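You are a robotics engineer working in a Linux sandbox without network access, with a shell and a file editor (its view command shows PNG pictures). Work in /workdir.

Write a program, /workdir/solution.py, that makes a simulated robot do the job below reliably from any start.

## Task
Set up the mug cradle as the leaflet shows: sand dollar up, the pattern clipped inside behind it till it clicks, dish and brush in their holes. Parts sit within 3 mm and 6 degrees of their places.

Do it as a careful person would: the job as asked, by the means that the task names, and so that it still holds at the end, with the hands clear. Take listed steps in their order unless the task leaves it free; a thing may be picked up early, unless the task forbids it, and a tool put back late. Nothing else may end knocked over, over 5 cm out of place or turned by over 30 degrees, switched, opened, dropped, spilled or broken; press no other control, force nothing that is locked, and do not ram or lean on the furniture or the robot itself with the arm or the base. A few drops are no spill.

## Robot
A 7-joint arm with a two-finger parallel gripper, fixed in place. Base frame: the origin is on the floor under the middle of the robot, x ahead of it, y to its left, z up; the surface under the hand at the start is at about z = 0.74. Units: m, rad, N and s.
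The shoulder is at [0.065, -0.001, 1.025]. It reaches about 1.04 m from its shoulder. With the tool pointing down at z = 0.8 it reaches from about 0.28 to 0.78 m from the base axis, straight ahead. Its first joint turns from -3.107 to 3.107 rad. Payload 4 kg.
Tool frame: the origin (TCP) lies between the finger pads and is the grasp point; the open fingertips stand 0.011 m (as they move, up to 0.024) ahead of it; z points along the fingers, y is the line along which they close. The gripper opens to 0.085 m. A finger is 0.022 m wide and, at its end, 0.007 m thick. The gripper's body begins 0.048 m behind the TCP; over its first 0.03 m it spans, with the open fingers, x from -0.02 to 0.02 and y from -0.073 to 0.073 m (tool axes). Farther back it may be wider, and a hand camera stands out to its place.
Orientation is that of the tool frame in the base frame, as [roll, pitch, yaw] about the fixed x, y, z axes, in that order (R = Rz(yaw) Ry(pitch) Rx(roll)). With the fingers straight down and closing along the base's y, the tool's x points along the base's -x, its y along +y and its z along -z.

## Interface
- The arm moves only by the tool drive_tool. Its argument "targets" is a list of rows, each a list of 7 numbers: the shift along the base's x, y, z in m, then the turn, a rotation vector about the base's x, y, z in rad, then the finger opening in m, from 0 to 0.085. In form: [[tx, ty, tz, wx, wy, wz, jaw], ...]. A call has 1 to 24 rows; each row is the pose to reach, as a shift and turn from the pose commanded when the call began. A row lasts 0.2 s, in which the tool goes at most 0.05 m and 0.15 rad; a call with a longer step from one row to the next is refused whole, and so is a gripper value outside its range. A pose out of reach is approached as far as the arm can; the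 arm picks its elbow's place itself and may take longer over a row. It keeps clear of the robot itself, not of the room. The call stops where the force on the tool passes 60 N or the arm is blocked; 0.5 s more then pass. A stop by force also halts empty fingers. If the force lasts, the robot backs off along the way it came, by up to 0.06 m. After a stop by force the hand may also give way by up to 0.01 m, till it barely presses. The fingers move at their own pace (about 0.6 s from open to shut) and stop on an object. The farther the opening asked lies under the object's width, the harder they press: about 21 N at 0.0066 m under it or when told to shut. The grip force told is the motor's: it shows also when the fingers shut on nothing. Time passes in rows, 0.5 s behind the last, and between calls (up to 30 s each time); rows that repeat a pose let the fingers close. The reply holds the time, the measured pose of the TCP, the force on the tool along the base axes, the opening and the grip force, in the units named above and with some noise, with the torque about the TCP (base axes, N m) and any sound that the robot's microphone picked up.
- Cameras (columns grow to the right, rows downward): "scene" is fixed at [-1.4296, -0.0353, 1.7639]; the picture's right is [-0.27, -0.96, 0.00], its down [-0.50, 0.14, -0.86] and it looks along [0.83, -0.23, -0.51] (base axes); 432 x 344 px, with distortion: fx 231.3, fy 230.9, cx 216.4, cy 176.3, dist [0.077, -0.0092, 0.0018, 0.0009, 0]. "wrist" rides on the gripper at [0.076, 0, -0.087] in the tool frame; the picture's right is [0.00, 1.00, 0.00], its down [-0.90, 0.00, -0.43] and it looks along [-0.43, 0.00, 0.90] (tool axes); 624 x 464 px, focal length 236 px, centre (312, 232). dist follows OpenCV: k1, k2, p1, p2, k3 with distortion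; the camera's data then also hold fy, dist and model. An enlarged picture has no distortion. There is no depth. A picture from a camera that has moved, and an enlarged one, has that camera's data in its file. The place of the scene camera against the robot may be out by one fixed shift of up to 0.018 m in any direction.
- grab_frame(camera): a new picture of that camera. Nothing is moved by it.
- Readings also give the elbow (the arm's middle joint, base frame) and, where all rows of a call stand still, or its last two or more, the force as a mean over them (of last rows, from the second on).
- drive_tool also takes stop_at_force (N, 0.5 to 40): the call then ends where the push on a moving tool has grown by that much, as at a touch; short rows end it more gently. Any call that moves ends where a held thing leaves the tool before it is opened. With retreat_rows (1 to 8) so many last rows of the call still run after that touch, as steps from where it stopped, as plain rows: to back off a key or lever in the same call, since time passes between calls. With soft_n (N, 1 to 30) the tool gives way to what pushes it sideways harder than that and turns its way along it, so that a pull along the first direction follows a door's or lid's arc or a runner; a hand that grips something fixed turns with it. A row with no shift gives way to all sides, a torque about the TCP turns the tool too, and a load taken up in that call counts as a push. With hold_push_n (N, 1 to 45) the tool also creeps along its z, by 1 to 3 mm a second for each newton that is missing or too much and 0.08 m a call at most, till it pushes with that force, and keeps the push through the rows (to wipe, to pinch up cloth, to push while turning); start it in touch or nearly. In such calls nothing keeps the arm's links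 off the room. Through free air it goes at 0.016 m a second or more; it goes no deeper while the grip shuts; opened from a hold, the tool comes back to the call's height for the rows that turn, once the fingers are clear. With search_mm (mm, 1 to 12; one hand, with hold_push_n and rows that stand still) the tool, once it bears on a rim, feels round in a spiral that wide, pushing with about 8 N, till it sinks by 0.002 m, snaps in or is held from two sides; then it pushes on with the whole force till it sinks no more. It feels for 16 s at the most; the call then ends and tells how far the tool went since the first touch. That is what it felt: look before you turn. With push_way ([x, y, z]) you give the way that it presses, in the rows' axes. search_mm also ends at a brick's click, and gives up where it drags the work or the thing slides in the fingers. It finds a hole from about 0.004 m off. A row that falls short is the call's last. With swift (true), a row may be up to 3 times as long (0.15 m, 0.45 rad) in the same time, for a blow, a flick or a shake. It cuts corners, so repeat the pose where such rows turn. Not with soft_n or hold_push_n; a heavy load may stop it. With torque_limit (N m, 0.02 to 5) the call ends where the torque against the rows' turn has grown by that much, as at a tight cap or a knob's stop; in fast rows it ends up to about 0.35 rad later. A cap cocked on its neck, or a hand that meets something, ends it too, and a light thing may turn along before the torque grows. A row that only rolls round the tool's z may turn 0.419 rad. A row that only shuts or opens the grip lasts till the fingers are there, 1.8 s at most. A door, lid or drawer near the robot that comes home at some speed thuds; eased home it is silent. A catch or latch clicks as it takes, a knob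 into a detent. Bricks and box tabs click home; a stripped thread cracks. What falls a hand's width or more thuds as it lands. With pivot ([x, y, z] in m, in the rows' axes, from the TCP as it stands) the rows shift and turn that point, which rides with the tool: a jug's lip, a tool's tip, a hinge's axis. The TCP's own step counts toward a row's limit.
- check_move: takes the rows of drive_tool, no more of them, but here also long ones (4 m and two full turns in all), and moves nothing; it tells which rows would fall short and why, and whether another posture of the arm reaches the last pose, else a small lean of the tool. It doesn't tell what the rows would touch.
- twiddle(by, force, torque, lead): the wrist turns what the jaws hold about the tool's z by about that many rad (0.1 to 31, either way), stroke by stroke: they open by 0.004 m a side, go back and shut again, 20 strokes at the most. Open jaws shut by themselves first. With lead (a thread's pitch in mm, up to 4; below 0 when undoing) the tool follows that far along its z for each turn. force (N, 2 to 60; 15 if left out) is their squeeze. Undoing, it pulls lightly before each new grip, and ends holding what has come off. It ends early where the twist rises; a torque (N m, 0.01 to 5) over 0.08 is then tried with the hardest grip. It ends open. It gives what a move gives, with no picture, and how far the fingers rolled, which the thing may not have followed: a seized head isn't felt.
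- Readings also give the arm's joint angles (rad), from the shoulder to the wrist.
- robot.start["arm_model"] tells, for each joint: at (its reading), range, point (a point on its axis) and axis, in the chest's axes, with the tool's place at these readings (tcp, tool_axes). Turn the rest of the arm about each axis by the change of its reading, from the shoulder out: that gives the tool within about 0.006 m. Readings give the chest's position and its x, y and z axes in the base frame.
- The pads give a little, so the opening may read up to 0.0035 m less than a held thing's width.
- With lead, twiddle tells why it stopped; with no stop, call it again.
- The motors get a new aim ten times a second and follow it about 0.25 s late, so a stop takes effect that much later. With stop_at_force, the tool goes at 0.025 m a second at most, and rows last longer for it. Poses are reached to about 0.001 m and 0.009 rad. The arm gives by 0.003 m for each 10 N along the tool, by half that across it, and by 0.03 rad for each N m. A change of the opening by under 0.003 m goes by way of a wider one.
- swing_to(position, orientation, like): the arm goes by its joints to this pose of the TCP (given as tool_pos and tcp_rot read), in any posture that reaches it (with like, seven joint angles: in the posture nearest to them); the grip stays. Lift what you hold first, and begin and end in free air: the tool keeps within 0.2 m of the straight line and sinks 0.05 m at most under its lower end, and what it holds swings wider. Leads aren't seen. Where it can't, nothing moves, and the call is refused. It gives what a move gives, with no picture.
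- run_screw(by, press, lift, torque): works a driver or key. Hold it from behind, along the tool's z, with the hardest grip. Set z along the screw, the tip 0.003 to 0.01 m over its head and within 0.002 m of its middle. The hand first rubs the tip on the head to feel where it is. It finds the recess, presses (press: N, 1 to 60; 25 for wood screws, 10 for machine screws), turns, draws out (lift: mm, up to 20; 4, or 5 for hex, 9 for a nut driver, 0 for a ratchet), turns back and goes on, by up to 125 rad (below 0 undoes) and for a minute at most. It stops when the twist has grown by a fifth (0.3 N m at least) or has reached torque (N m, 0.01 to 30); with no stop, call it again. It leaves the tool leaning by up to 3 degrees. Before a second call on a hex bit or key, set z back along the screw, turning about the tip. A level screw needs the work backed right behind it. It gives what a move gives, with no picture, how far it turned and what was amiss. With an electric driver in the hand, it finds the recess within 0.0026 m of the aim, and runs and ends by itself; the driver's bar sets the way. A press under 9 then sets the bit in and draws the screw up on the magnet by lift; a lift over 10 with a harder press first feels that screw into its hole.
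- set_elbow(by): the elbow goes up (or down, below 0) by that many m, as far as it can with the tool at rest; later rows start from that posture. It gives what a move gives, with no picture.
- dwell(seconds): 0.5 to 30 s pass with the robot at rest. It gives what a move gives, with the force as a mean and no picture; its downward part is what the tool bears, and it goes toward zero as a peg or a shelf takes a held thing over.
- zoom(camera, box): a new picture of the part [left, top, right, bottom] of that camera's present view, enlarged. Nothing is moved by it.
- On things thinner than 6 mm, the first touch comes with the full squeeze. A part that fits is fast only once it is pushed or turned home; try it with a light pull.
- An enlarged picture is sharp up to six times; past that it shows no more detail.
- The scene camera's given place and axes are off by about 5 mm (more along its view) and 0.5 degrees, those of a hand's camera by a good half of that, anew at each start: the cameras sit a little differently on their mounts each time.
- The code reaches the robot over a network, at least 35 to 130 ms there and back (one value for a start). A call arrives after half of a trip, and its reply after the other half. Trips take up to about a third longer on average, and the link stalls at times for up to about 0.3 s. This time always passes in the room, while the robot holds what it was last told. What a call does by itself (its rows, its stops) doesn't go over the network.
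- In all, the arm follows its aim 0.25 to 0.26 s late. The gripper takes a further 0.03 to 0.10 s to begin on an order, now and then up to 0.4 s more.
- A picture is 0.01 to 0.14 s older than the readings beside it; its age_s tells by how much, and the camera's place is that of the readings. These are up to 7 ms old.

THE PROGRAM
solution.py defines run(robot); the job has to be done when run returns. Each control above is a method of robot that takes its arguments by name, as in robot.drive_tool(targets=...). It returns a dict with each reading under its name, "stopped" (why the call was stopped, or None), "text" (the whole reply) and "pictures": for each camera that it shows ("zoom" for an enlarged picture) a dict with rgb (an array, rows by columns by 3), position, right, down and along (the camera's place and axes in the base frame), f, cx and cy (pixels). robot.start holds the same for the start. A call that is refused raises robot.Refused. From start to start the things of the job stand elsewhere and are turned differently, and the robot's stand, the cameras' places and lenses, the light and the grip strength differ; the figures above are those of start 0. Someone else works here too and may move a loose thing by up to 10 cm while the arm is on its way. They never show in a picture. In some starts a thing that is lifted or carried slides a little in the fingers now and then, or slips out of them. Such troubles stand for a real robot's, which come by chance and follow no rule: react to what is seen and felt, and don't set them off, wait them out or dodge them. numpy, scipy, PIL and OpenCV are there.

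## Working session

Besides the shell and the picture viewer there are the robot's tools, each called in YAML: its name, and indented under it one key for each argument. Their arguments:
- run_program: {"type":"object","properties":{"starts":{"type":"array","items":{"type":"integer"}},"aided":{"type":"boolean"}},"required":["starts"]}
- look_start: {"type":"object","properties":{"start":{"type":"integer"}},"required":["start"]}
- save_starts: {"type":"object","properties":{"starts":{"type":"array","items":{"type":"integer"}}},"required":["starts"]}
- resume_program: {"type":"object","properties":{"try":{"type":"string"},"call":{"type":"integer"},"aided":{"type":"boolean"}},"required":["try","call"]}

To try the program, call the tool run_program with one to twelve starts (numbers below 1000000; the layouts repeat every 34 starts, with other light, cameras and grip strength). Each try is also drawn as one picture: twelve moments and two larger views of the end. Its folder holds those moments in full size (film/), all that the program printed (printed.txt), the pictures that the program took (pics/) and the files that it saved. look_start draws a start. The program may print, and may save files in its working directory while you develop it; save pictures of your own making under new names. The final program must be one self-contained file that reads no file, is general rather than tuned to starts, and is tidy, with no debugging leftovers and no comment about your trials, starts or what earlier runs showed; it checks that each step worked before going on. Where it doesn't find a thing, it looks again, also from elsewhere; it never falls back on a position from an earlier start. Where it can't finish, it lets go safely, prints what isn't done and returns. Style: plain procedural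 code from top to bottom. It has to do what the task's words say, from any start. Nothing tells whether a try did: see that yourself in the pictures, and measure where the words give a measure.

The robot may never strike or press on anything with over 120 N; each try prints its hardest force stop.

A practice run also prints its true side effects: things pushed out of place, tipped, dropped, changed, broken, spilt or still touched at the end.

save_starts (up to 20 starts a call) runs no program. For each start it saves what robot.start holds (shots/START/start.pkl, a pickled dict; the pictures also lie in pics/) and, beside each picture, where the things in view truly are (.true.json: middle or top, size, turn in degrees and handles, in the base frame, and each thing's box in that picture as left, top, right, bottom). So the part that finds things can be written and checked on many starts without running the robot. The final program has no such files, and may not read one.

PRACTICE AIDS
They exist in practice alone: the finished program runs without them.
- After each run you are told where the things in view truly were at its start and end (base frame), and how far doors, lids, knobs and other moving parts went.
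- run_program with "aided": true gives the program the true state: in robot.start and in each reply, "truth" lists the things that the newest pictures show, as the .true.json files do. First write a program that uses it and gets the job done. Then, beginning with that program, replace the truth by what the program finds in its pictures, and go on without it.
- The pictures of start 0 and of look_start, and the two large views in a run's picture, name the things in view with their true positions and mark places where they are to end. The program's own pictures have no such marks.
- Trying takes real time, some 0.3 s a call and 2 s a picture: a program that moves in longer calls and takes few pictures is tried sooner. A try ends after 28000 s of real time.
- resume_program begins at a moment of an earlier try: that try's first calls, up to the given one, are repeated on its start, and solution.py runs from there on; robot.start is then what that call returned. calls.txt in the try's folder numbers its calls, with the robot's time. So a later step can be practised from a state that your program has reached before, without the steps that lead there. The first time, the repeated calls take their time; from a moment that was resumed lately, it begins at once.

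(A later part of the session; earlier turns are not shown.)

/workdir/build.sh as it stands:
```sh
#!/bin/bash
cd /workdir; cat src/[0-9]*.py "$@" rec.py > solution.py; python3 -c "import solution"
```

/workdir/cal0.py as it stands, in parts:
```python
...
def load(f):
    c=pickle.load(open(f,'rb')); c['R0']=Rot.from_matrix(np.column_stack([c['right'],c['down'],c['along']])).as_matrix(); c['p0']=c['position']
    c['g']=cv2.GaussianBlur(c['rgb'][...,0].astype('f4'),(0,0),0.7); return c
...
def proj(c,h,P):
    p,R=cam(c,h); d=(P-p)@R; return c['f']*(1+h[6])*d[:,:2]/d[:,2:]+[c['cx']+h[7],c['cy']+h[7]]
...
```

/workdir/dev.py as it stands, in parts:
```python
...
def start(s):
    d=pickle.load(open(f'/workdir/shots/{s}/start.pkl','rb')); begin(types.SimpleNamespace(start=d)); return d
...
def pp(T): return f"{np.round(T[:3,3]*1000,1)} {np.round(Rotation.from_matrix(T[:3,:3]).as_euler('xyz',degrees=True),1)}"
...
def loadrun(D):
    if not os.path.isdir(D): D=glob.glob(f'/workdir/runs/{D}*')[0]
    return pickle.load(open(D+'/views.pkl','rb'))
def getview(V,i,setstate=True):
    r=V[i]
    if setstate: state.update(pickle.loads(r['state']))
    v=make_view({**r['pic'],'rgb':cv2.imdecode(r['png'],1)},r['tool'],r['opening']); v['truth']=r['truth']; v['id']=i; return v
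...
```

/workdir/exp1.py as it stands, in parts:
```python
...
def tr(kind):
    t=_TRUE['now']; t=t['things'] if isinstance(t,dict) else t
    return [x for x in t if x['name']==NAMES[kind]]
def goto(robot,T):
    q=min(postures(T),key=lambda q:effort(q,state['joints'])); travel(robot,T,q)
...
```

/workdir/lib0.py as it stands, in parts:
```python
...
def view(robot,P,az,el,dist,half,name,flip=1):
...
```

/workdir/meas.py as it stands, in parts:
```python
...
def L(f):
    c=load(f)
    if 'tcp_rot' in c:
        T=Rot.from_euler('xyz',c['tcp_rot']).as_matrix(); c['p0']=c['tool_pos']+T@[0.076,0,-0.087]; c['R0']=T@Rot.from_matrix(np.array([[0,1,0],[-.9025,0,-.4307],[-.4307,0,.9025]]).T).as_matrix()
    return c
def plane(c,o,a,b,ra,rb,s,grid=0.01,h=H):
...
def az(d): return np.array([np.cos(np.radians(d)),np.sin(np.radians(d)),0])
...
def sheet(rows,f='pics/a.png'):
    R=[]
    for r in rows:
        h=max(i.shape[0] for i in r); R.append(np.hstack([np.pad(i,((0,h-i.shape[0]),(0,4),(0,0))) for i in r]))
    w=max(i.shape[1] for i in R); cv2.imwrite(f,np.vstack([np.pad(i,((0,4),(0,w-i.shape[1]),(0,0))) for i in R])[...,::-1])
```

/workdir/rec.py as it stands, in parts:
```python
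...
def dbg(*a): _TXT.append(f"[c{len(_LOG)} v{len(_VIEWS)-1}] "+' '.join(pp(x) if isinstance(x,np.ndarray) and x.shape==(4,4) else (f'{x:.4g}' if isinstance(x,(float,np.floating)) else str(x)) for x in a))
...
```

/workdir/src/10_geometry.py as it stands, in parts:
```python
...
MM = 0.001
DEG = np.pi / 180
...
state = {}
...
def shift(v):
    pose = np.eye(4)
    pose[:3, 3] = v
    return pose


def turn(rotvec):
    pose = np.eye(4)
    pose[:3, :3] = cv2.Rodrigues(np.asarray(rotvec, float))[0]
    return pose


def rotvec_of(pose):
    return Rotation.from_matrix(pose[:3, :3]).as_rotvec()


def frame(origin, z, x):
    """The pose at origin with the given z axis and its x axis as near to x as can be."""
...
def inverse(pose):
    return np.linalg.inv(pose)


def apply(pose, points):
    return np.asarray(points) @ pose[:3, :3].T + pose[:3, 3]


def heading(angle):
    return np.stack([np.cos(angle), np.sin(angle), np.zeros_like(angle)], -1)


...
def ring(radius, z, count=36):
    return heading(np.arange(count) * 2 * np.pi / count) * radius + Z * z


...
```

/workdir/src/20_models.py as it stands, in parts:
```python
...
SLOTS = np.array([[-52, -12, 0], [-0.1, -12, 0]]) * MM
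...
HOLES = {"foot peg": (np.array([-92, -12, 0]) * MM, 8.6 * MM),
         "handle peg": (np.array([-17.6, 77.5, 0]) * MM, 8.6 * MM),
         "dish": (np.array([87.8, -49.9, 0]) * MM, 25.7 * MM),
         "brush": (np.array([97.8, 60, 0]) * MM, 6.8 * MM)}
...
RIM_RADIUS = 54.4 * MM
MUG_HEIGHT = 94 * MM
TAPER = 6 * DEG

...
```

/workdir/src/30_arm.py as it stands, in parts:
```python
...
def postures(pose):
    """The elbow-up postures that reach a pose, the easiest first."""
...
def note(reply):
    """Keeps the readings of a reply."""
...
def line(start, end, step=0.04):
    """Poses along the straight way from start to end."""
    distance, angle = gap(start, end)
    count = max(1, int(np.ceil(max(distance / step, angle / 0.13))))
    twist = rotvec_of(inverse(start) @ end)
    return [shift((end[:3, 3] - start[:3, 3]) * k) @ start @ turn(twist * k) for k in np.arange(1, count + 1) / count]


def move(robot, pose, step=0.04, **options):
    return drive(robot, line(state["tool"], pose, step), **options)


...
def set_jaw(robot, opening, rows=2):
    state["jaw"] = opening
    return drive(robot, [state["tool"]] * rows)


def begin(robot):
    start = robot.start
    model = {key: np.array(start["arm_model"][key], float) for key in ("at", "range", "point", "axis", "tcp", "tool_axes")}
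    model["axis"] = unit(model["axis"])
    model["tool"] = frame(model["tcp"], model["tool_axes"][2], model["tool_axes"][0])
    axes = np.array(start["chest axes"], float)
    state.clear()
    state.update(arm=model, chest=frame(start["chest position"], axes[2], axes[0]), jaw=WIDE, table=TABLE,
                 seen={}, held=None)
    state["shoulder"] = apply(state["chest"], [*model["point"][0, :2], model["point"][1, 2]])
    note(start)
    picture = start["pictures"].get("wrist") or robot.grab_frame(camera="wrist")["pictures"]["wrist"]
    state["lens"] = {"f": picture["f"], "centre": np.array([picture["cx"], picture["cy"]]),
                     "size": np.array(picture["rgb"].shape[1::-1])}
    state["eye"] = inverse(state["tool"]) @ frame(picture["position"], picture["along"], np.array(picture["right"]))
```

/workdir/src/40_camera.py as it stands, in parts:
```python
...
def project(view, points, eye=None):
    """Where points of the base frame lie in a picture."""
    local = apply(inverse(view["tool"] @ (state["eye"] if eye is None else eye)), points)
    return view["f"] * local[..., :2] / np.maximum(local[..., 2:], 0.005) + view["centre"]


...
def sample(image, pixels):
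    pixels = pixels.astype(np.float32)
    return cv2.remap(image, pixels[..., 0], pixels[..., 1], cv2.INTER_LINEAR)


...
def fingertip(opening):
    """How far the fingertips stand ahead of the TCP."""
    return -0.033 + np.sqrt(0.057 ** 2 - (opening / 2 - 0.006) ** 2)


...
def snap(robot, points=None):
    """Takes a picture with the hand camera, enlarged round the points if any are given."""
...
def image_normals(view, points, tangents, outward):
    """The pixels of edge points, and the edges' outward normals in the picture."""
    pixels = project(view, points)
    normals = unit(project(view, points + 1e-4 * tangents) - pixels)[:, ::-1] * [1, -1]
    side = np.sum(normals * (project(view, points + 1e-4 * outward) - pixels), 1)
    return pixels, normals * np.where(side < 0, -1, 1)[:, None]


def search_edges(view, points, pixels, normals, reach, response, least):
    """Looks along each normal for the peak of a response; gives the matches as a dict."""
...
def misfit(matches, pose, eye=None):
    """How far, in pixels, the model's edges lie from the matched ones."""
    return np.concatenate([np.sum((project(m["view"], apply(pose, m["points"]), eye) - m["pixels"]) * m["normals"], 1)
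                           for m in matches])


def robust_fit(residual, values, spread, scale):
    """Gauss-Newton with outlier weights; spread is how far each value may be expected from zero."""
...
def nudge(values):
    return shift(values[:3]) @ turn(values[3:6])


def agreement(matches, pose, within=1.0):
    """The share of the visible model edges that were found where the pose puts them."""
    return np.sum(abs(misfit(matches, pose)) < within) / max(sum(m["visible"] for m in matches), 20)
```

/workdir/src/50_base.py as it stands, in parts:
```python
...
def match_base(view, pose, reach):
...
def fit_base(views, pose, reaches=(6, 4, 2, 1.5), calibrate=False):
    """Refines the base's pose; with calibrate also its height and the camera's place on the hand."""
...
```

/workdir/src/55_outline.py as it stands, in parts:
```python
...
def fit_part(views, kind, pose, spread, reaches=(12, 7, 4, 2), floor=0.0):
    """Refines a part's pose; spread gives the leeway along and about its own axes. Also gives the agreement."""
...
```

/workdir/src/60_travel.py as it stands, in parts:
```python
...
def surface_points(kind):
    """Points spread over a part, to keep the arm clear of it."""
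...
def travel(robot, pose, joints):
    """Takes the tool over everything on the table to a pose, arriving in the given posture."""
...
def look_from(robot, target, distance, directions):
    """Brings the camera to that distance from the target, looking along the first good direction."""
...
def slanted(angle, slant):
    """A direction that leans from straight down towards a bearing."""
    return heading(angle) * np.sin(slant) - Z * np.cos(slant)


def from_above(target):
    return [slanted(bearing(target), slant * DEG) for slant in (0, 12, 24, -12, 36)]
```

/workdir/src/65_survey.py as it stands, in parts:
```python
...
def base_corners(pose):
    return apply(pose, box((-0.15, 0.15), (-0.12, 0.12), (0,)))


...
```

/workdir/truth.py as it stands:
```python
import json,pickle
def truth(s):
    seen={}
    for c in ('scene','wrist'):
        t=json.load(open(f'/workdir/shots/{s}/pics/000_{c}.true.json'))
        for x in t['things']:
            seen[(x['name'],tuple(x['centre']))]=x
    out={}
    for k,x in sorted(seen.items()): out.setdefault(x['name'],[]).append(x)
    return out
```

```bash
cd /workdir; cat > exp2.py <<'E'
def run(robot):
    begin(robot); B=shift([.468,.07,.76])@turn(-Z*np.pi/2); state.update(base=B,back=X); m=B[:3,3]
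    def rel(T): return np.r_[(state['tool'][:3,3]-T[:3,3])*1000,rotvec_of(state['tool']@inverse(T))*1000].round(1)
    for k,(azi,sl,d) in enumerate([(0,0,.48),(-70,28,.31),(90,28,.31),(90,0,.25),(150,0,.25),(0,0,.25),(-90,0,.25),(-140,0,.25),(-140,25,.3),(0,0,.17),(0,15,.3),(0,-25,.3),(140,25,.3),(90,0,.17)]):
        dr=slanted(azi*DEG,sl*DEG); T=frame(m-d*dr,dr,heading(azi*DEG))@shift(-state['eye'][:3,3])
        travel(robot,T,postures(T)[0]); dbg('arr',rel(T))
        if k<3: snap(robot,base_corners(B))
        for i in range(4 if k<3 else 1):
            note(robot.dwell(seconds=0.5 if k<3 else 1)); dbg('   ',rel(T))
        snap(robot,base_corners(B))
    T=state['tool']
    for dx in (0,0,.3,.3,.3,.3,-.3,-.3,-.3,-.3,0,2,0,-2,0,0):
        note(robot.drive_tool(targets=[[dx/1000,0,0,0,0,0,.085]])); dbg(dx,rel(T))
        if dx==0: snap(robot,base_corners(B))
    # is the base loose?
    state['jaw']=0; P=frame([.468,.07+.14,.80],-Z,X)
    T=frame(apply(B,[.088,-.05,0.1]),-Z,X); travel(robot,T,postures(T)[0]); move(robot,shift(-Z*0.081)@T,0.02)
    r=move(robot,shift([0,-0.03,-0.081])@T,0.003,stop_at_force=15); dbg(r['stopped'],state['tool'],state['force'])
    move(robot,shift([0,0,-0.081])@T); move(robot,T)
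E
./build.sh exp2.py
```

```text
(no output)
```

run_program:
  starts: [1]

```text
start 1: the program ran to its end; ended at 122 s after 87 calls; force stops 0; side effects: none; picture: runs/007_start1/film.png
truly, at the start (base frame, m): cradle base middle [0.468, 0.07, 0.75], turned -90.0 degrees; notched saddle middle [0.459, 0.465, 0.779], turned -99.0 degrees; notched saddle middle [0.45, 0.405, 0.779], turned -99.0 degrees; frosted glass mug middle [0.461, -0.181, 0.805], turned -70.0 degrees; paint dish middle [0.358, -0.23, 0.77], turned -90.0 degrees; chubby blue brush middle [0.363, -0.32, 0.821], turned -90.0 degrees; pattern clip middle [0.555, -0.305, 0.816], turned -90.0 degrees; mug board middle [0.448, -0.23, 0.789], turned -90.0 degrees; leaflet middle [0.743, 0.046, 0.873], turned -88.0 degrees
truly, at the end (base frame, m): cradle base middle [0.467, 0.062, 0.75], turned -89.0 degrees; notched saddle middle [0.459, 0.465, 0.779], turned -99.0 degrees; notched saddle middle [0.45, 0.405, 0.779], turned -99.0 degrees; frosted glass mug middle [0.461, -0.181, 0.805], turned -70.0 degrees; paint dish middle [0.358, -0.23, 0.77], turned -90.0 degrees; chubby blue brush middle [0.363, -0.32, 0.821], turned -90.0 degrees; pattern clip middle [0.555, -0.305, 0.816], turned -90.0 degrees; mug board middle [0.448, -0.23, 0.789], turned -90.0 degrees; leaflet middle [0.743, 0.046, 0.873], turned -88.0 degrees; cradle parts board middle [0.449, 0.395, 0.749], turned -99.0 degrees
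```

```bash
cd /workdir; D=$(ls -d runs/* | tail -1); cut -c1-230 $D/dbg.txt | sed '20,37d'
```

```text
[c2 v-1] arr [-0.8  0.3 -0.4  0.6  2.  -0. ]
[c4 v0]     [-0.6  0.2 -0.6  1.6  4.  -1. ]
[c5 v0]     [-0.7  0.2 -0.5  1.6  4.  -1. ]
[c6 v0]     [-0.6  0.2 -0.5  1.6  4.  -1. ]
[c7 v0]     [-0.7  0.2 -0.5  1.6  4.  -1. ]
[c9 v1] arr [-0.4  0.1  0.2 -2.6  0.5 -0. ]
[c11 v2]     [-0.3  0.1  0.6 -0.8  1.2  1. ]
[c12 v2]     [-0.3  0.1  0.5 -0.8  1.2  1. ]
[c13 v2]     [-0.3  0.1  0.6 -0.8  1.2  1. ]
[c14 v2]     [-0.3  0.1  0.6 -0.8  1.2  1. ]
[c18 v3] arr [ 0.2  0.7  0.1 -1.7  4.1  4.4]
[c20 v4]     [ 0.1 -0.4  0.1 -1.7  4.1  4.4]
[c21 v4]     [ 0.1 -0.4  0.2 -1.7  4.1  4.4]
[c22 v4]     [ 0.1 -0.4  0.2 -1.7  4.1  4.4]
[c23 v4]     [ 0.1 -0.4  0.2 -1.7  4.1  4.4]
[c25 v5] arr [-0.6  1.   0.5  5.  -7.6  0.2]
[c26 v5]     [-0.7  0.8  0.1  7.  -5.6  0.2]
[c28 v6] arr [ 0.5 -0.6 -0.7 -2.1 -6.9  0. ]
[c29 v6]     [ 0.3 -0.4 -0.6 -2.1 -6.9  0. ]
[c60 v16] 0 [ 0.   0.   0.1  0.   0.  -0. ]
[c62 v17] 0 [ 0.   0.   0.1  0.   0.  -0. ]
[c64 v18] 0.3 [ 0.   0.   0.1  0.   0.  -0. ]
[c65 v18] 0.3 [ 0.9 -0.2  0.   0.   0.  -0. ]
[c66 v18] 0.3 [ 0.9 -0.2  0.   0.   0.  -0. ]
[c67 v18] 0.3 [ 0.9 -0.2  0.   0.   0.  -0. ]
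[c68 v18] -0.3 [ 0.9 -0.2  0.   0.   0.  -0. ]
[c69 v18] -0.3 [ 0.9 -0.2  0.   0.   0.  -0. ]
[c70 v18] -0.3 [ 0.9 -0.2  0.   0.   0.  -0. ]
[c71 v18] -0.3 [ 0.  -0.2  0.1  0.   0.  -0. ]
[c72 v18] 0 [ 0.  -0.2  0.1  0.   0.  -0. ]
[c74 v19] 2 [ 1.9 -0.1  0.   0.   0.  -0. ]
[c75 v19] 0 [ 1.9 -0.1 -0.1  0.   0.  -0. ]
[c77 v20] -2 [-0.2 -0.3 -1.1  0.   0.  -0. ]
[c78 v20] 0 [-0.2  0.  -1.1  0.   0.  -0. ]
[c80 v21] 0 [-0.2  0.  -1.1  0.   0.  -0. ]
[c85 v22] None [418.  -46.1 779.8] [-180.    -0.2    0. ] [-0.2  4.5  1.4]
```

```bash
cd /workdir; cat > cal1.py <<'E'
from dev import *
from scipy.optimize import least_squares
V=loadrun('007'); ids=[1,3,5]+list(range(6,17))+[18,19,20,21,22]
NOM=frame([0.076,0,-0.087],[-.4307,0,.9025],Y)
for mode in (0,1):
    vs=[getview(V,i) for i in ids]; state['eye']=NOM
    if mode:
        for v in vs:
            p=V[v['id']]['pic']; v['tool']=frame(p['position'],p['along'],np.array(p['right']))@inverse(NOM)
    B,a=fit_base(vs,shift([.468,.07,.76])@turn(-Z*np.pi/2),(10,7,4,3,3),True)
    print(mode,pp(B),pp(inverse(NOM)@state['eye']),rotvec_of(inverse(NOM)@state['eye'])*1000,a)
    for v in vs:
        x=np.zeros(6)
        for r in (5,3,2):
            m=[match_base(v,B@nudge(x),r)]; x=robust_fit(lambda x:misfit(m,B@nudge(x)),x,np.array([.01,.01,.01,.01,.01,.1]),0.3)
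        print('  ',v['id'],B[:3,:3]@x[:3]*1000,B[:3,:3]@x[3:]*1000,np.median(abs(misfit(m,B@nudge(x)))).round(2))
E
python3 cal1.py
```

```text
0 [467.9  70.  759.5] [ -0.   -0.  -89.9] [ 0.4  0.4 -2.6] [0.1 0.1 0. ] [2.55 2.44 0.34] 0.992858600285656
   1 [-0.24  0.06 -0.28] [-1.88  1.5   1.18] 0.14
   3 [0.05 0.06 0.26] [-4.78 -0.7   0.15] 0.11
   5 [ 0.15 -0.08  0.14] [ 2.03 -1.75 -0.95] 0.14
   6 [-0.07  0.13  0.1 ] [ 0.94 -0.63  0.09] 0.13
   7 [ 0.14 -0.15 -0.01] [-0.23 -0.05  0.63] 0.1
   8 [-0.17 -0.1   0.22] [-2.13  0.32  0.39] 0.14
   9 [-0.09  0.04 -0.08] [-3.21  2.87  1.12] 0.14
   10 [-0.   -0.02 -0.06] [-0.56  2.25 -0.34] 0.09
   11 [ 0.14  0.08 -0.13] [-0.93  3.41 -0.25] 0.13
   12 [-0.3   0.14 -0.32] [-3.3  -1.25 -0.77] 0.12
   13 [ 0.09  0.19 -0.19] [-1.78 -3.5  -0.49] 0.1
   14 [ 0.38 -0.11  0.17] [-0.92 -0.33  0.76] 0.12
   15 [-0.07 -0.12  0.01] [ 1.74  2.76 -0.39] 0.09
   16 [0.08 0.05 0.1 ] [ 1.35 -0.64 -0.57] 0.14
   18 [0.06 0.03 0.16] [ 1.44 -0.48 -0.45] 0.14
   19 [ 0.05 -0.17  0.14] [ 1.27 -0.68 -0.46] 0.12
   20 [ 0.   -0.1  -0.04] [ 1.24 -0.51 -0.21] 0.13
   21 [-0.12  0.03 -0.03] [ 1.4  -0.78 -0.08] 0.11
   22 [-0.12  0.02 -0.04] [ 1.34 -0.51 -0.23] 0.11
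1 [467.4  70.9 759.7] [ -0.   -0.  -90.5] [ 0.6  0.3 -2.7] [ 0.  -0.1  0.4] [ 0.63 -2.17  7.33] 0.9963257807715861
   1 [ 0.17  0.06 -0.03] [-1.32  2.36  0.13] 0.13
   3 [-0.22 -0.01 -0.16] [-1.08 -4.03  0.91] 0.1
   5 [ 0.19 -0.05 -0.09] [-0.05  4.03  0.96] 0.14
   6 [-0.07 -0.02  0.14] [-1.1   0.84  0.15] 0.13
   7 [-0.03 -0.05 -0.02] [-1.68  0.14 -0.09] 0.1
   8 [-0.06 -0.05  0.14] [-0.59  1.91  0.28] 0.14
   9 [ 0.31  0.14 -0.08] [-1.59  1.12  0.45] 0.14
   10 [ 0.02 -0.1  -0.01] [-0.52 -0.3   0.51] 0.09
   11 [-0.03  0.25  0.06] [-4.27 -0.71  0.53] 0.12
   12 [ 0.06  0.02 -0.24] [-2.    0.33 -0.18] 0.12
   13 [ 0.01 -0.3  -0.05] [ 0.24 -1.67 -0.11] 0.1
   14 [-0.34  0.36  0.01] [-3.74  2.44  0.81] 0.12
   15 [ 0.02  0.23 -0.07] [-2.41  4.49  1.03] 0.09
   16 [-0.07  0.1   0.05] [-0.7   0.26 -0.44] 0.14
   18 [-0.08  0.1   0.02] [-0.56  0.45 -0.39] 0.14
   19 [-0.07  0.09  0.09] [-0.67  0.2  -0.32] 0.12
   20 [ 0.02 -0.08  0.02] [-1.06  0.53  0.12] 0.13
   21 [ 0.07  0.05 -0.19] [-1.    0.51 -0.09] 0.11
   22 [ 0.09  0.04 -0.09] [-0.95  0.65 -0.17] 0.12
```

```bash
cd /workdir; python3 - <<'E'
from meas import *
D='runs/005_start1/'
o=np.array([0.46813,-0.19977,0.758]); ims=[]
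prof=[(55.8,94),(54.4,80),(52.3,60),(50.2,40),(48,22),(45,14),(39,8),(31,5),(30,0)]
for n,bx in (('m3',(100,10,520,430)),('m4',(70,20,490,410))):
    c=L(D+n+'.pkl'); im=cv2.resize(c['rgb'][bx[1]:bx[3],bx[0]:bx[2]],None,fx=2,fy=2,interpolation=cv2.INTER_CUBIC); im=(255*(im/255)**0.7).astype('u1')
    t=np.arange(90)*np.pi/45
    P=np.vstack([o+np.c_[r*np.cos(t),r*np.sin(t),z+0*t]/1000 for r,z in prof]); uv=((proj(c,H,P)-bx[:2]+.5)*2-.5).astype('f4')
    for p in cv2.convexHull(uv)[:,0]: cv2.circle(im,(int(p[0]+.5),int(p[1]+.5)),1,(255,0,0),-1)
    for r,z in [(55,79),(65,81.5),(75,81),(84,75),(89.5,65),(89.5,55),(85,44),(77,35),(67,29),(57,25.5),(50,24)]:
        p=(proj(c,H,(o+az(110)*r/1000+Z*z/1000)[None])[0]-bx[:2])*2; cv2.circle(im,(int(p[0]+.5),int(p[1]+.5)),2,(0,0,255),-1)
    ims.append(im)
b=np.array([0.363,-0.32,0.746]); c=L('runs/004_start1/mb.pkl'); d=c['p0']-b; a=np.cross(d,Z); a/=np.linalg.norm(a)
ims.append(plane(c,b,a,Z,(-0.015,0.015),(0,0.16),0.0002))
sheet([ims])
E
```

```text
(no output)
```

View /workdir/pics/a.png

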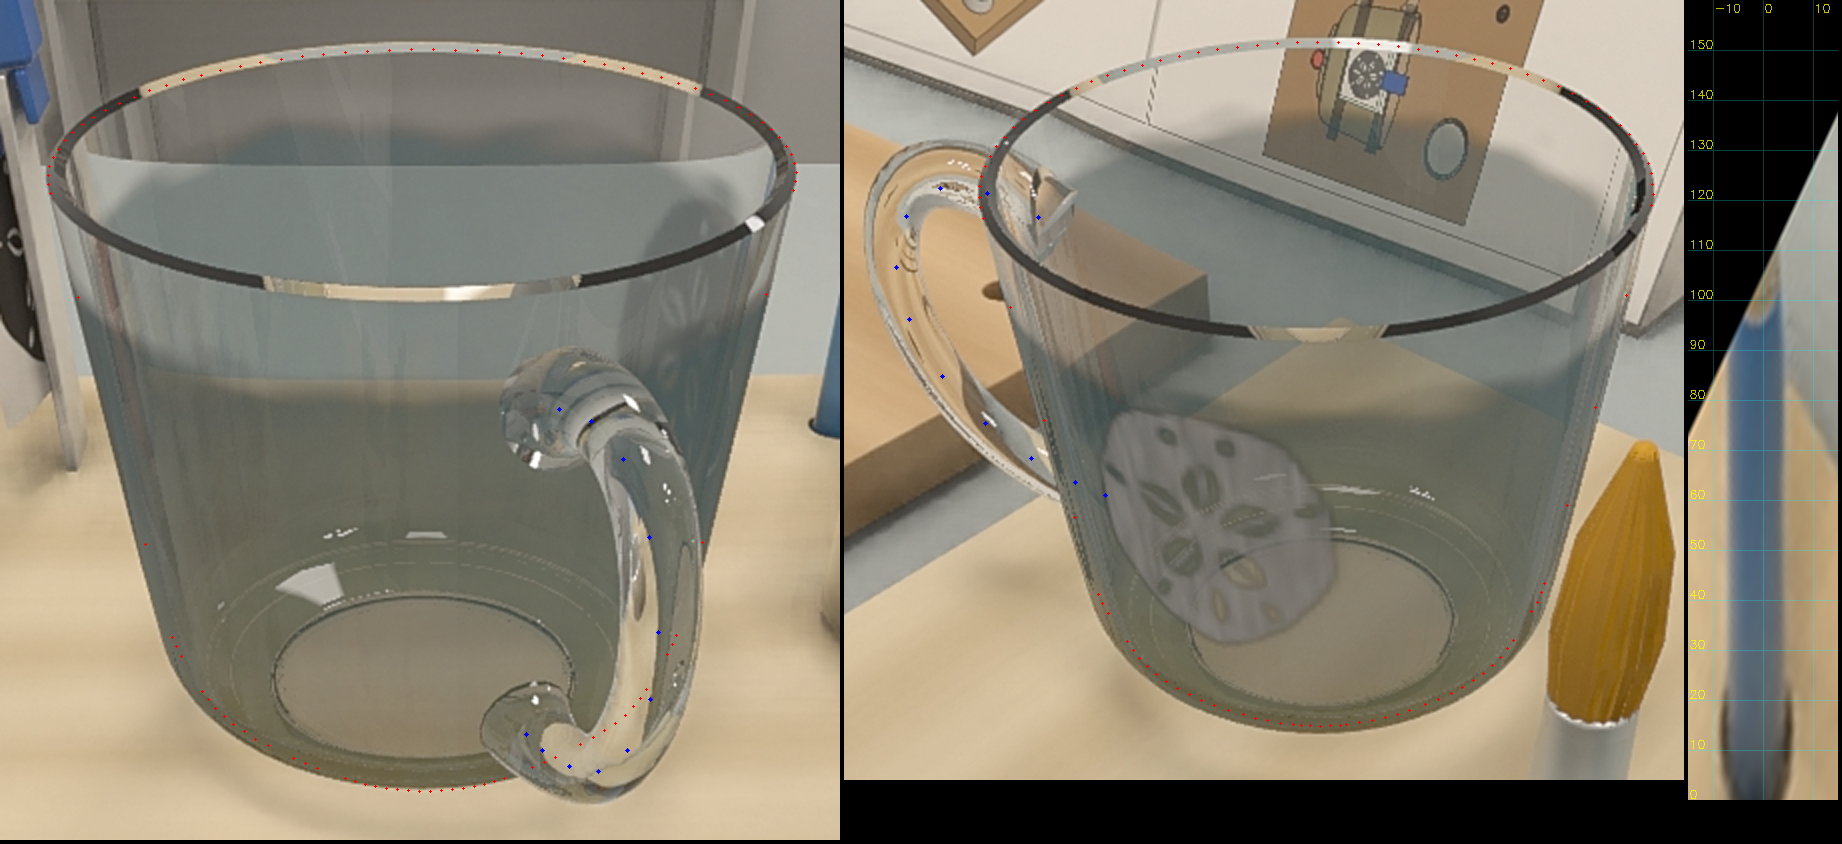

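```bash
cd /workdir; sed -i 's/^TAPER = 6/TAPER = 5/; s/^MUG_HEIGHT = 94 /MUG_HEIGHT = 94.3 /' src/20_models.py
cat > src/56_mug.py <<'E'
# ---------------------------------------------------------------- the mug in pictures

def match_rim(view, pose, reach):
    """Matches the mug's rim, which shows as a thin dark line."""
    points, radial = ring(RIM_RADIUS, MUG_HEIGHT, 120), ring(1, 0, 120) @ pose[:3, :3].T
    pixels, normals = image_normals(view, apply(pose, points), np.cross(radial, pose[:3, 2]), radial)
    width = np.median(abs(np.sum((project(view, apply(pose, points) + 2.6 * MM * radial) - pixels) * normals, 1)))
    sigma = np.clip(width / 2.2, 0.8, 3) * 4

    def dark_line(track):
        return sigma ** 2 * gaussian_filter1d(np.log(sample(view["rgb"], track).mean(2) + 20), sigma, axis=1, order=2)

    return search_edges(view, points, pixels, normals, reach, dark_line, 0.04)


def fit_rim(views, pose, spread, reaches=(12, 7, 4, 2.5), pivot=Z * MUG_HEIGHT):
    values = np.zeros(6)

    def posed(v):
        return pose @ shift(pivot) @ nudge(v) @ shift(-pivot)

    for reach in reaches:
        matches = [match_rim(view, posed(values), reach) for view in views]
        values = robust_fit(lambda v: misfit(matches, posed(v)), values, np.array(spread) + 1e-6, reach / 4)
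    return posed(values), agreement(matches, posed(values), 1.5)


E
sed -n '1,/^def simple/p' exp1.py | head -n -1 > expc.py
cat >> expc.py <<'E'
def resume(robot):
    robot.start={**START1,**robot.start,'pictures':{}}; begin(robot)
    state['eye']=frame([0.076,0,-0.087],[-.4307,0,.9025],Y)@nudge(np.array([0.5,0.2,-2.7,1.8,1.6,0.5])/1000)
    state.update(base=shift([.4679,.070,.7597])@turn(Z*-89.95*DEG),back=X,gain=np.float32([.96,.95,.89])); B=state['base']
    for n,s in zip(('rear saddle','front saddle'),SLOTS): state['seen'][n]=B@shift(s-Z*.01)
    for n in ('foot peg','handle peg'): state['seen'][n]=B@shift(HOLES[n][0]-Z*.01)
    state['seen'].update(brush=shift([.363,-.32,.746]),dish=shift([.358,-.23,.758]),clip=shift([.5525,-.305,.8385])@turn(-Z*90*DEG)@turn(-X*6*DEG))
def rim_grip(phi,beta,flip):
    e=heading(phi); t=np.cross(e,Z); u=Z*np.cos(TAPER)+e*np.sin(TAPER)
    z=-(u*np.cos(beta)+t*np.sin(beta)); x=flip*(u*np.sin(beta)-t*np.cos(beta))
    d0=0.011*(np.cos(beta)-abs(np.sin(beta)))
    return frame(e*RIM_RADIUS+Z*MUG_HEIGHT-u*d0+t*0.0065*np.sin(beta),z,x)
def clip_grip(beta,flip):
    z=Y*np.sin(beta)-Z*np.cos(beta); up=Y*np.cos(beta)+Z*np.sin(beta)
    low=np.array([0,-0.003,0.002])
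    return frame(low+up*0.011-z*fingertip(0.016),z,flip*up)
E
python3 - <<'E'
import pickle
d=pickle.load(open('/workdir/shots/1/start.pkl','rb'))
open('/workdir/expc.py','a').write('START1='+repr({'arm_model':d['arm_model']})+'\n')
E
cat > exp3.py <<'E'
def run(robot):
    resume(robot); B=state['base']
    M=shift([.4681,-.1998,.758])@turn(Z*110*DEG); G=rim_grip(170*DEG,BETA*DEG,1); goal=B@frame([-.0825,-.012,.0727],[np.cos(7*DEG),0,np.sin(7*DEG)],Y)
    state['seen']['mug']=M; state['jaw']=0.025
    goto(robot,shift(Z*0.06)@M@G); v=snap(robot); m,a=fit_rim([v],M,[.01,.01,.0005,0,0,0]); dbg('mug',m,a); state['seen'].pop('mug')
    move(robot,M@G,0.015); set_jaw(robot,0); state['grip']=inverse(state['tool'])@M; state['held']='mug'
    def hand(tag):
        r=note(robot.dwell(seconds=0.5)); v=snap(robot); P=state['tool']@state['grip']; m,a=fit_rim([v],P,[.003,.003,.003,.1,.1,.001],(24,14,8,4,2.5)); dbg(tag,inverse(P)@m,a,state['force'],r['wrist_torque'],state['opening'],[(x['centre'],x['yaw'],x['tilt']) for x in tr('mug')]); return m
    hand('shut'); move(robot,shift(Z*0.02)@state['tool'],0.005); hand('lift')
    move(robot,shift(Z*0.08)@state['tool'],0.03)
    goto(robot,shift(Z*0.07)@goal@G); m=hand('over'); state['grip']=inverse(state['tool'])@m; G=inverse(state['grip'])
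    move(robot,shift(Z*0.012)@goal@G,0.02); move(robot,shift(-Z*0.008)@goal@G,0.002,stop_at_force=4); dbg('down',inverse(B)@state['tool']@state['grip']); hand('down')
    set_jaw(robot,0.015); hand('open')
    move(robot,shift(goal[:3,2]*0.03)@state['tool']@shift(-Z*0.05),0.02); state['held']=None; state['seen']['mug']=goal; set_jaw(robot,0.085)
    vs=[]
    for d in ([-1,0.4,-1],[-1,-0.3,-0.5],[0,0,-1]):
        look_from(robot,apply(goal,Z*0.09),0.22,[B[:3,:3]@d]); vs.append(snap(robot,apply(goal,surface_points('mug')*1.1)))
    m,a=fit_rim(vs[:2],goal,[.005,.005,.005,.1,.1,0]); dbg('placed',inverse(goal)@m,a,tr('mug')); goal=m
    C=state['seen'].pop('clip'); G=clip_grip(40*DEG,1); state['jaw']=0.04
    look_from(robot,C[:3,3],0.2,from_above(C[:3,3])); vs=[snap(robot,apply(C,surface_points('clip')*1.2))]
    goto(robot,C@G@shift(-Z*0.06)); vs.append(snap(robot,apply(C,surface_points('clip')*1.2)))
    C,a=fit_part(vs,'clip',C,[.003,.003,.001,.03,.03,.05]); dbg('clip',C,a)
    move(robot,C@G,0.015); set_jaw(robot,0); state['grip']=inverse(state['tool'])@C; state['held']='clip'; snap(robot)
    move(robot,shift(Z*0.015)@state['tool'],0.005); dbg(state['force'],state['opening']); move(robot,shift(Z*0.07)@state['tool'],0.03)
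    K=goal@shift([0,RIM_RADIUS,MUG_HEIGHT])@turn(Z*np.pi); G=inverse(state['grip'])
    goto(robot,K@shift([0,0.003,0.08])@G); snap(robot)
    move(robot,K@shift([0,0.0,0.016])@G,0.015); dbg(state['force']); snap(robot)
    move(robot,K@shift([0,0.0,-0.008])@G,0.002,stop_at_force=3); dbg('in',inverse(K)@state['tool']@state['grip'],state['force']); snap(robot); dbg(tr('clip'),tr('mug'))
    move(robot,K@shift([0,0.0,-0.008])@G,0.002,stop_at_force=8); dbg('in',inverse(K)@state['tool']@state['grip'],state['force']); snap(robot); dbg(tr('clip'),tr('mug'))
    set_jaw(robot,0.035); move(robot,state['tool']@shift(-Z*0.08),0.02); snap(robot); dbg(tr('clip'),tr('mug'))
BETA=40
E
./build.sh expc.py exp3.py
```

```text
(no output)
```

resume_program:
  try: "runs/006_start1"
  call: 83
  aided: true

```text
start 1: the program ran to its end; ended at 194 s after 50 calls; force stops 0; side effects: none; picture: runs/008_start1/film.png
truly, at the start (base frame, m): cradle base middle [0.468, 0.07, 0.75], turned -90.0 degrees; notched saddle middle [0.459, 0.465, 0.779], turned -99.0 degrees; notched saddle middle [0.45, 0.405, 0.779], turned -99.0 degrees; frosted glass mug middle [0.461, -0.181, 0.805], turned -70.0 degrees; paint dish middle [0.358, -0.23, 0.77], turned -90.0 degrees; chubby blue brush middle [0.363, -0.32, 0.821], turned -90.0 degrees; pattern clip middle [0.555, -0.305, 0.816], turned -90.0 degrees; mug board middle [0.448, -0.23, 0.789], turned -90.0 degrees; leaflet middle [0.743, 0.046, 0.873], turned -88.0 degrees
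truly, at the end (base frame, m): cradle base middle [0.468, 0.07, 0.75], turned -90.0 degrees; notched saddle middle [0.456, 0.122, 0.783], turned -90.0 degrees; notched saddle middle [0.456, 0.07, 0.783], turned -90.0 degrees; red peg middle [0.545, 0.088, 0.791], turned -89.0 degrees; frosted glass mug middle [0.476, 0.106, 0.837], turned -180.0 degrees; paint dish middle [0.358, -0.23, 0.77], turned -90.0 degrees; chubby blue brush middle [0.363, -0.32, 0.821], turned -90.0 degrees; pattern clip middle [0.443, -0.002, 0.766], turned 167.0 degrees; mug board middle [0.448, -0.23, 0.789], turned -90.0 degrees; leaflet middle [0.743, 0.046, 0.873], turned -88.0 degrees
```

```bash
cd /workdir; D=$(ls -d runs/* | tail -1); echo $D; cut -c1-330 $D/dbg.txt
```

```text
runs/008_start1
[c3 v0] mug [ 467.9 -199.7  757.7] [  0.   0. 110.] 0.9744
[c7 v1] shut [-1.7 -0.9 -0.6] [-0.1 -0.7  0. ] 1 [-0.3  1.5 -0.1] [0.02, -0.01, 0.0] 0.006 [([0.463, -0.183, 0.806], -71.0, 1)]
[c10 v2] lift [-2.8 -0.6 -0.3] [-0.1 -0.1  0. ] 1 [ 0.5 -0.4 -3. ] [-0.18, -0.05, -0.02] 0.006 [([0.463, -0.183, 0.825], -71.0, 0)]
[c14 v3] over [-1.4 -1.4 -0.2] [-0.3 -1.   0. ] 0.9846 [-0.3 -0.5 -3.7] [-0.15, 0.17, -0.02] 0.006 [([0.475, 0.105, 0.907], 179.0, 82)]
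[c16 v3] down [-83.3 -11.9  71.4] [82.8 -0.6 90.3]
[c18 v4] down [-0.4  0.9  0.1] [ 0.2 -0.  -0. ] 0.9231 [ 0.6  0.6 -0.9] [-0.1, 0.07, 0.0] 0.006 [([0.476, 0.106, 0.837], -180.0, 83)]
[c21 v5] open [-0.2  1.2  0. ] [0.4 0.  0. ] 0.9241 [-0.4 -0.3  0.1] [0.0, 0.04, 0.01] 0.0147 [([0.476, 0.106, 0.837], -180.0, 83)]
[c29 v8] placed [-0.2 -0.4 -0.7] [-0.1  0.1 -0. ] 0.8375 [{'name': 'frosted glass mug', 'centre': [0.476, 0.106, 0.837], 'size': [0.153, 0.112, 0.094], 'yaw': -180.0, 'tilt': 83, 'foot_top_z': [0.775, 0.899]}]
[c34 v10] clip [ 553.7 -304.9  835.8] [ -3.3  -0.8 -90.1] 0.6786
[c38 v11] [0.6 0.2 0.5] 0.0159
[c42 v12] [ 0.1 -0.8 -0.7]
[c44 v13] in [-0.6  0.1 -7.7] [-0.2  0.4  0.1] [-0.3  0.1 -1.4]
[c45 v14] [{'name': 'pattern clip', 'centre': [0.456, 0.093, 0.891], 'size': [0.056, 0.024, 0.08], 'yaw': 180.0, 'tilt': 85, 'foot_top_z': [0.875, 0.906]}] [{'name': 'frosted glass mug', 'centre': [0.476, 0.116, 0.839], 'size': [0.153, 0.112, 0.094], 'yaw': 180.0, 'tilt': 76, 'foot_top_z': [0.772, 0.906]}]
[c46 v14] in [ 0.6 -0.  -8.4] [-0.1 -0.1  0.1] [ 0.6 -1.2  0.1]
[c47 v15] [{'name': 'pattern clip', 'centre': [0.455, 0.094, 0.891], 'size': [0.056, 0.024, 0.08], 'yaw': -180.0, 'tilt': 85, 'foot_top_z': [0.875, 0.906]}] [{'name': 'frosted glass mug', 'centre': [0.476, 0.115, 0.839], 'size': [0.153, 0.112, 0.094], 'yaw': 180.0, 'tilt': 76, 'foot_top_z': [0.773, 0.905]}]
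[c50 v16] [{'name': 'pattern clip', 'centre': [0.443, -0.002, 0.766], 'size': [0.056, 0.024, 0.08], 'yaw': 167.0, 'tilt': 74, 'foot_top_z': [0.744, 0.789]}] [{'name': 'frosted glass mug', 'centre': [0.476, 0.106, 0.837], 'size': [0.153, 0.112, 0.094], 'yaw': -180.0, 'tilt': 82, 'foot_top_z': [0.775, 0.899]}]
```

```bash
cd /workdir; cat > show.py <<'E'
from dev import *
V=loadrun(sys.argv[1]); ims=[]
for i in sys.argv[4:]:
    im=cv2.imdecode(V[int(i)]['png'],1); cv2.putText(im,i,(5,25),0,0.9,(255,0,255),2); ims.append(im)
sheet(ims,int(sys.argv[2]),int(sys.argv[3]))
E
python3 show.py 008 3 560 2 3 4 9 10 11 12 13 14; sed -n '43,49p' runs/008*/log.txt | cut -c1-150
```

```text
43 grab_ 0 {'camera': 'wrist'}  <module>/run/run/snap
44 drive 12 {'stop_at_force': 3} t190.5 p[0.456, 0.0478, 0.9099] F[-0.3, 0.1, -1.4] M[-0.07, -0.01, -0.01] o0.0159 g25.7 q[-0.2  0.6  0.3  1.9 -0.9  1
45 grab_ 0 {'camera': 'wrist'}  <module>/run/run/snap
46 drive 1 {'stop_at_force': 8} t191.4 p[0.455, 0.0486, 0.91] F[0.6, -1.2, 0.1] M[-0.09, 0.03, -0.04] o0.0159 g26.1 q[-0.2  0.6  0.3  1.9 -0.8  1.3 -0
47 grab_ 0 {'camera': 'wrist'}  <module>/run/run/snap
48 drive 2  t192.8 p[0.455, 0.0484, 0.9101] F[0.8, -0.2, 1.1] M[-0.03, 0.02, -0.01] o0.0352 g0.4 q[-0.2  0.6  0.3  1.9 -0.8  1.3 -0.6]  ['mean force: 
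49 drive 4  t194.2 p[0.4551, -0.0073, 0.969] F[-1.1, 0.1, -0.2] M[0.05, 0.0, -0.01] o0.0349 g0.1 q[-0.3  0.5  0.3  1.7 -0.7  1.5 -0.7]  ["joints allow
```

View /workdir/pics/a.png

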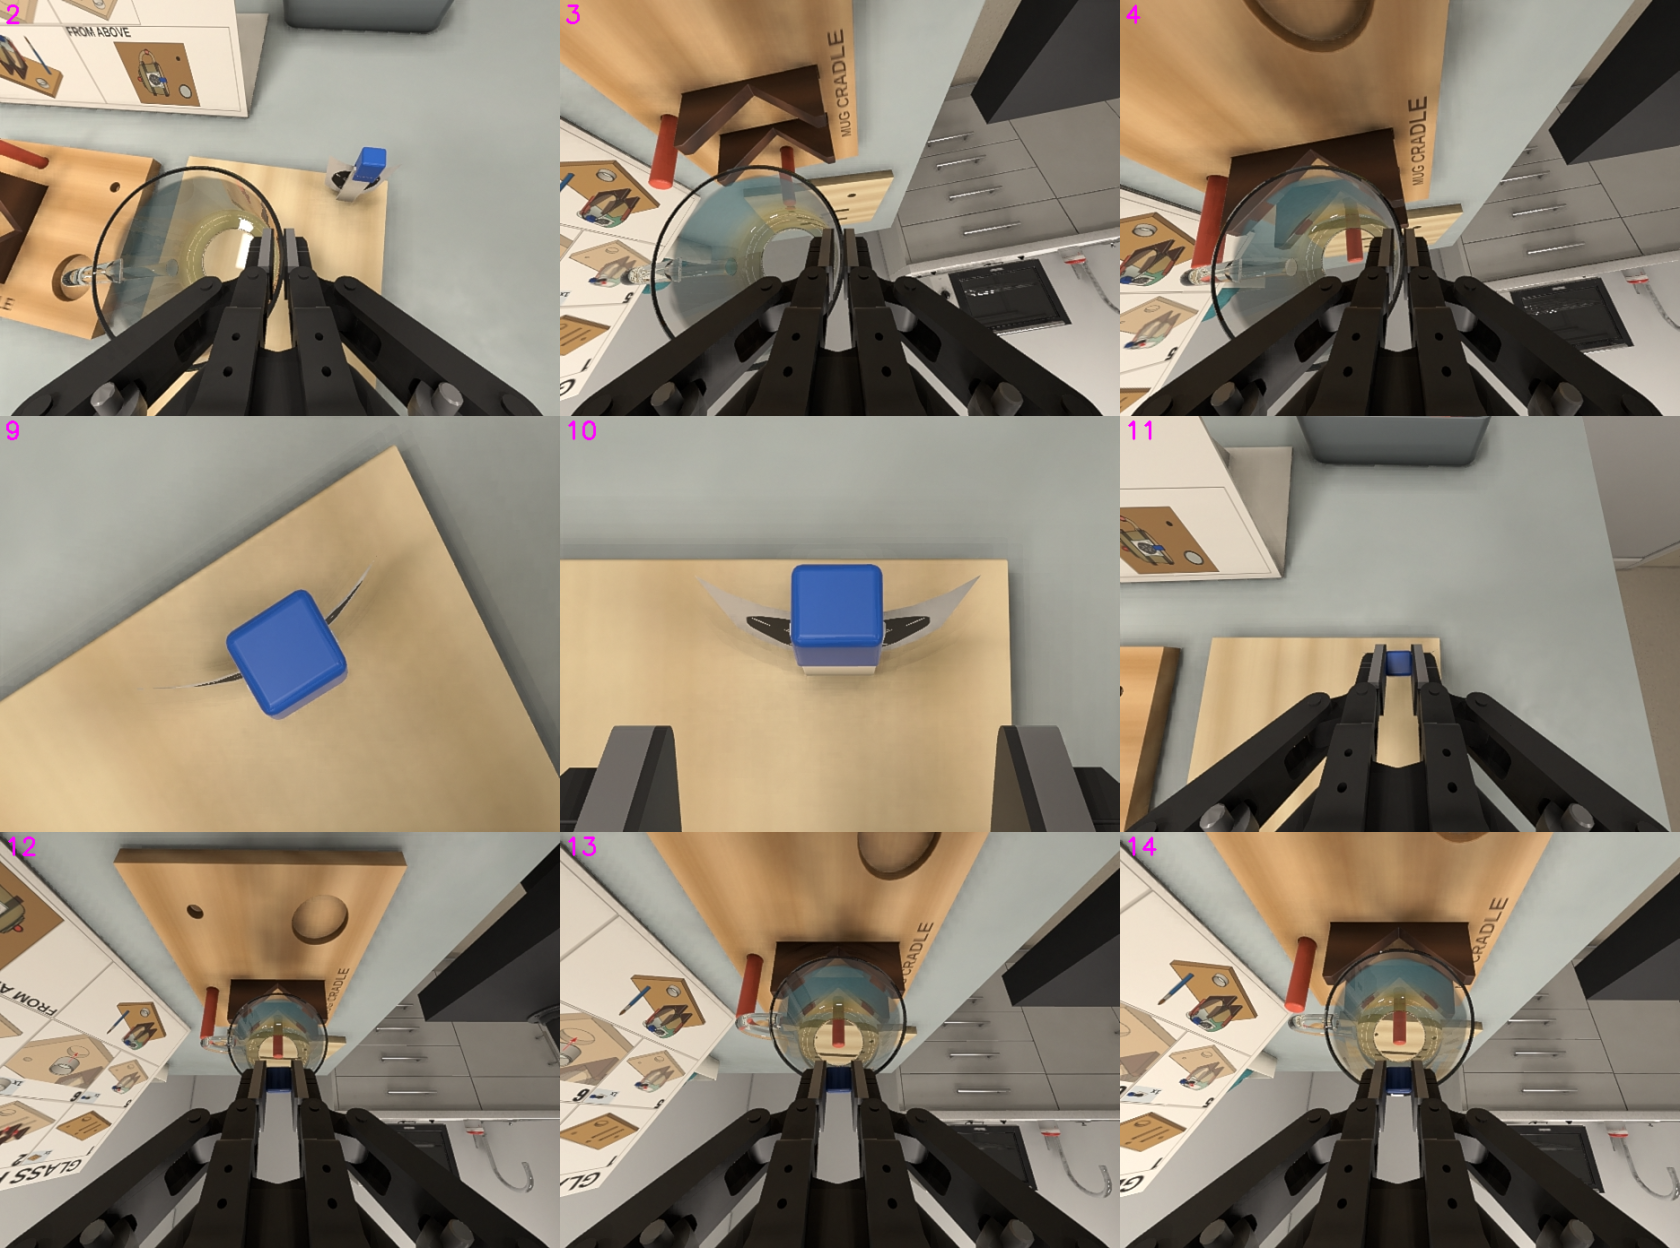

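```bash
cd /workdir; python3 - <<'E'
from dev import *
V=loadrun('008')
for i in (12,13,14,15,16):
    v=getview(V,i); B=state['base']; goal=B@frame([-.0825,-.012,.0727],[np.cos(7*DEG),0,np.sin(7*DEG)],Y)
    m,a=fit_rim([v],goal,[.005,.005,.005,.1,.1,0],(20,12,7,4,2)); print(i,pp(inverse(B)@m@shift([0,RIM_RADIUS,MUG_HEIGHT])),a,'clip',pp(inverse(B)@v['tool']@state['grip']),[(x['centre'],x['tilt']) for x in v['truth'] if x['name'][:3] in('red','not','pat','fro')])
E
cat > exp4.py <<'E'
def run(robot):
    resume(robot); B=state['base']; C=state['seen']['clip']; state['seen']['mug']=B@frame([-.0825,-.012,.0727],[np.cos(7*DEG),0,np.sin(7*DEG)],Y)
    state['jaw']=0.085
    for azi,sl in ((-90,88),(-90,50),(-135,60),(-45,70),(0,60),(-150,40),(0,0)):
        try: look_from(robot,C[:3,3],0.17,[slanted(azi*DEG,sl*DEG)]); snap(robot,apply(C,surface_points('clip')*1.1)); dbg(azi,sl)
        except Trouble as e: dbg(e)
E
./build.sh expc.py exp4.py
```

```text
12 [  6.7 -11.7 136.7] [85.   0.1 91.3] 0.8817204301075269 clip [ 84.4 -12.4 144.8] [-82.8  -0.1 -89.7] [([0.456, 0.122, 0.783], 0), ([0.456, 0.07, 0.783], 0), ([0.545, 0.088, 0.791], 0), ([0.476, 0.106, 0.837], 83), ([0.455, 0.005, 0.899], 85)]
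13 [  3.1 -11.6 137.5] [82.4  0.2 91.5] 0.8252427184466019 clip [ 19.  -12.2 139. ] [-82.9  -0.2 -89.9] [([0.456, 0.122, 0.783], 0), ([0.456, 0.07, 0.783], 0), ([0.545, 0.088, 0.791], 0), ([0.476, 0.106, 0.837], 83), ([0.456, 0.07, 0.893], 85)]
14 [-13.4 -12.  143.8] [76.3  0.  90. ] 0.9805825242718447 clip [ -3.9 -11.4 136.8] [-83.1   0.1 -90.3] [([0.456, 0.125, 0.784], 6), ([0.456, 0.07, 0.783], 0), ([0.545, 0.088, 0.791], 0), ([0.476, 0.116, 0.839], 76), ([0.456, 0.093, 0.891], 85)]
15 [-13.1 -12.1 143.4] [76.1  0.  90.1] 0.9514563106796117 clip [ -4.7 -12.6 136.8] [-83.    0.1 -89.8] [([0.456, 0.125, 0.784], 6), ([0.456, 0.07, 0.783], 0), ([0.545, 0.088, 0.791], 0), ([0.476, 0.115, 0.839], 76), ([0.455, 0.094, 0.891], 85)]
16 [  1.1 -11.8 136.8] [73.5 -0.5 87.8] 0.5916666666666667 clip [ 51.2 -12.6 195.8] [-83.    0.2 -89.9] [([0.456, 0.122, 0.783], 0), ([0.456, 0.07, 0.783], 0), ([0.545, 0.088, 0.791], 0), ([0.476, 0.106, 0.837], 82), ([0.443, -0.002, 0.766], 74)]
```

resume_program:
  try: "runs/008_start1"
  call: 111
  aided: true

```text
start 1: the program ran to its end; ended at 190 s after 13 calls; force stops 0; side effects: none; picture: runs/009_start1/film.png
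truly, at the start (base frame, m): cradle base middle [0.468, 0.07, 0.75], turned -90.0 degrees; notched saddle middle [0.459, 0.465, 0.779], turned -99.0 degrees; notched saddle middle [0.45, 0.405, 0.779], turned -99.0 degrees; frosted glass mug middle [0.461, -0.181, 0.805], turned -70.0 degrees; paint dish middle [0.358, -0.23, 0.77], turned -90.0 degrees; chubby blue brush middle [0.363, -0.32, 0.821], turned -90.0 degrees; pattern clip middle [0.555, -0.305, 0.816], turned -90.0 degrees; mug board middle [0.448, -0.23, 0.789], turned -90.0 degrees; leaflet middle [0.743, 0.046, 0.873], turned -88.0 degrees
truly, at the end (base frame, m): cradle base middle [0.468, 0.07, 0.75], turned -90.0 degrees; notched saddle middle [0.456, 0.122, 0.783], turned -90.0 degrees; notched saddle middle [0.456, 0.07, 0.783], turned -90.0 degrees; red peg middle [0.545, 0.088, 0.791], turned -89.0 degrees; frosted glass mug middle [0.476, 0.106, 0.837], turned -180.0 degrees; paint dish middle [0.358, -0.23, 0.77], turned -90.0 degrees; chubby blue brush middle [0.363, -0.32, 0.821], turned -90.0 degrees; pattern clip middle [0.555, -0.305, 0.816], turned -90.0 degrees; mug board middle [0.448, -0.23, 0.789], turned -90.0 degrees; leaflet middle [0.743, 0.046, 0.873], turned -88.0 degrees; orange t-shirt middle [0.917, -0.308, 0.781], its own corners (two of the hem, then the upper outer ends) [[0.899, -0.34, 0.745], [0.906, -0.28, 0.746], [0.888, -0.212, 0.745], [0.952, -0.372, 0.745]], the middle of its top edge [0.91, -0.275, 0.802], 16% lying open; grey shirt basket middle [0.913, -0.3, 0.77], turned -90.0 degrees
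```

```bash
cd /workdir; D=$(ls -d runs/* | tail -1); echo $D; cut -c1-330 $D/dbg.txt; sed -n '1,2p;108,113p' runs/008*/calls.txt
```

```text
runs/009_start1
[c1 v-1] no place to look from is in reach
[c3 v0] -90 50
[c5 v1] -135 60
[c8 v2] -45 70
[c8 v2] no place to look from is in reach
[c11 v3] -150 40
[c13 v4] 0 0
1 0.1 s grab_frame
2 5.7 s drive_tool
108 157.8 s zoom
109 161.0 s drive_tool
110 161.1 s zoom
111 165.0 s drive_tool
112 165.1 s zoom
113 168.8 s drive_tool
```

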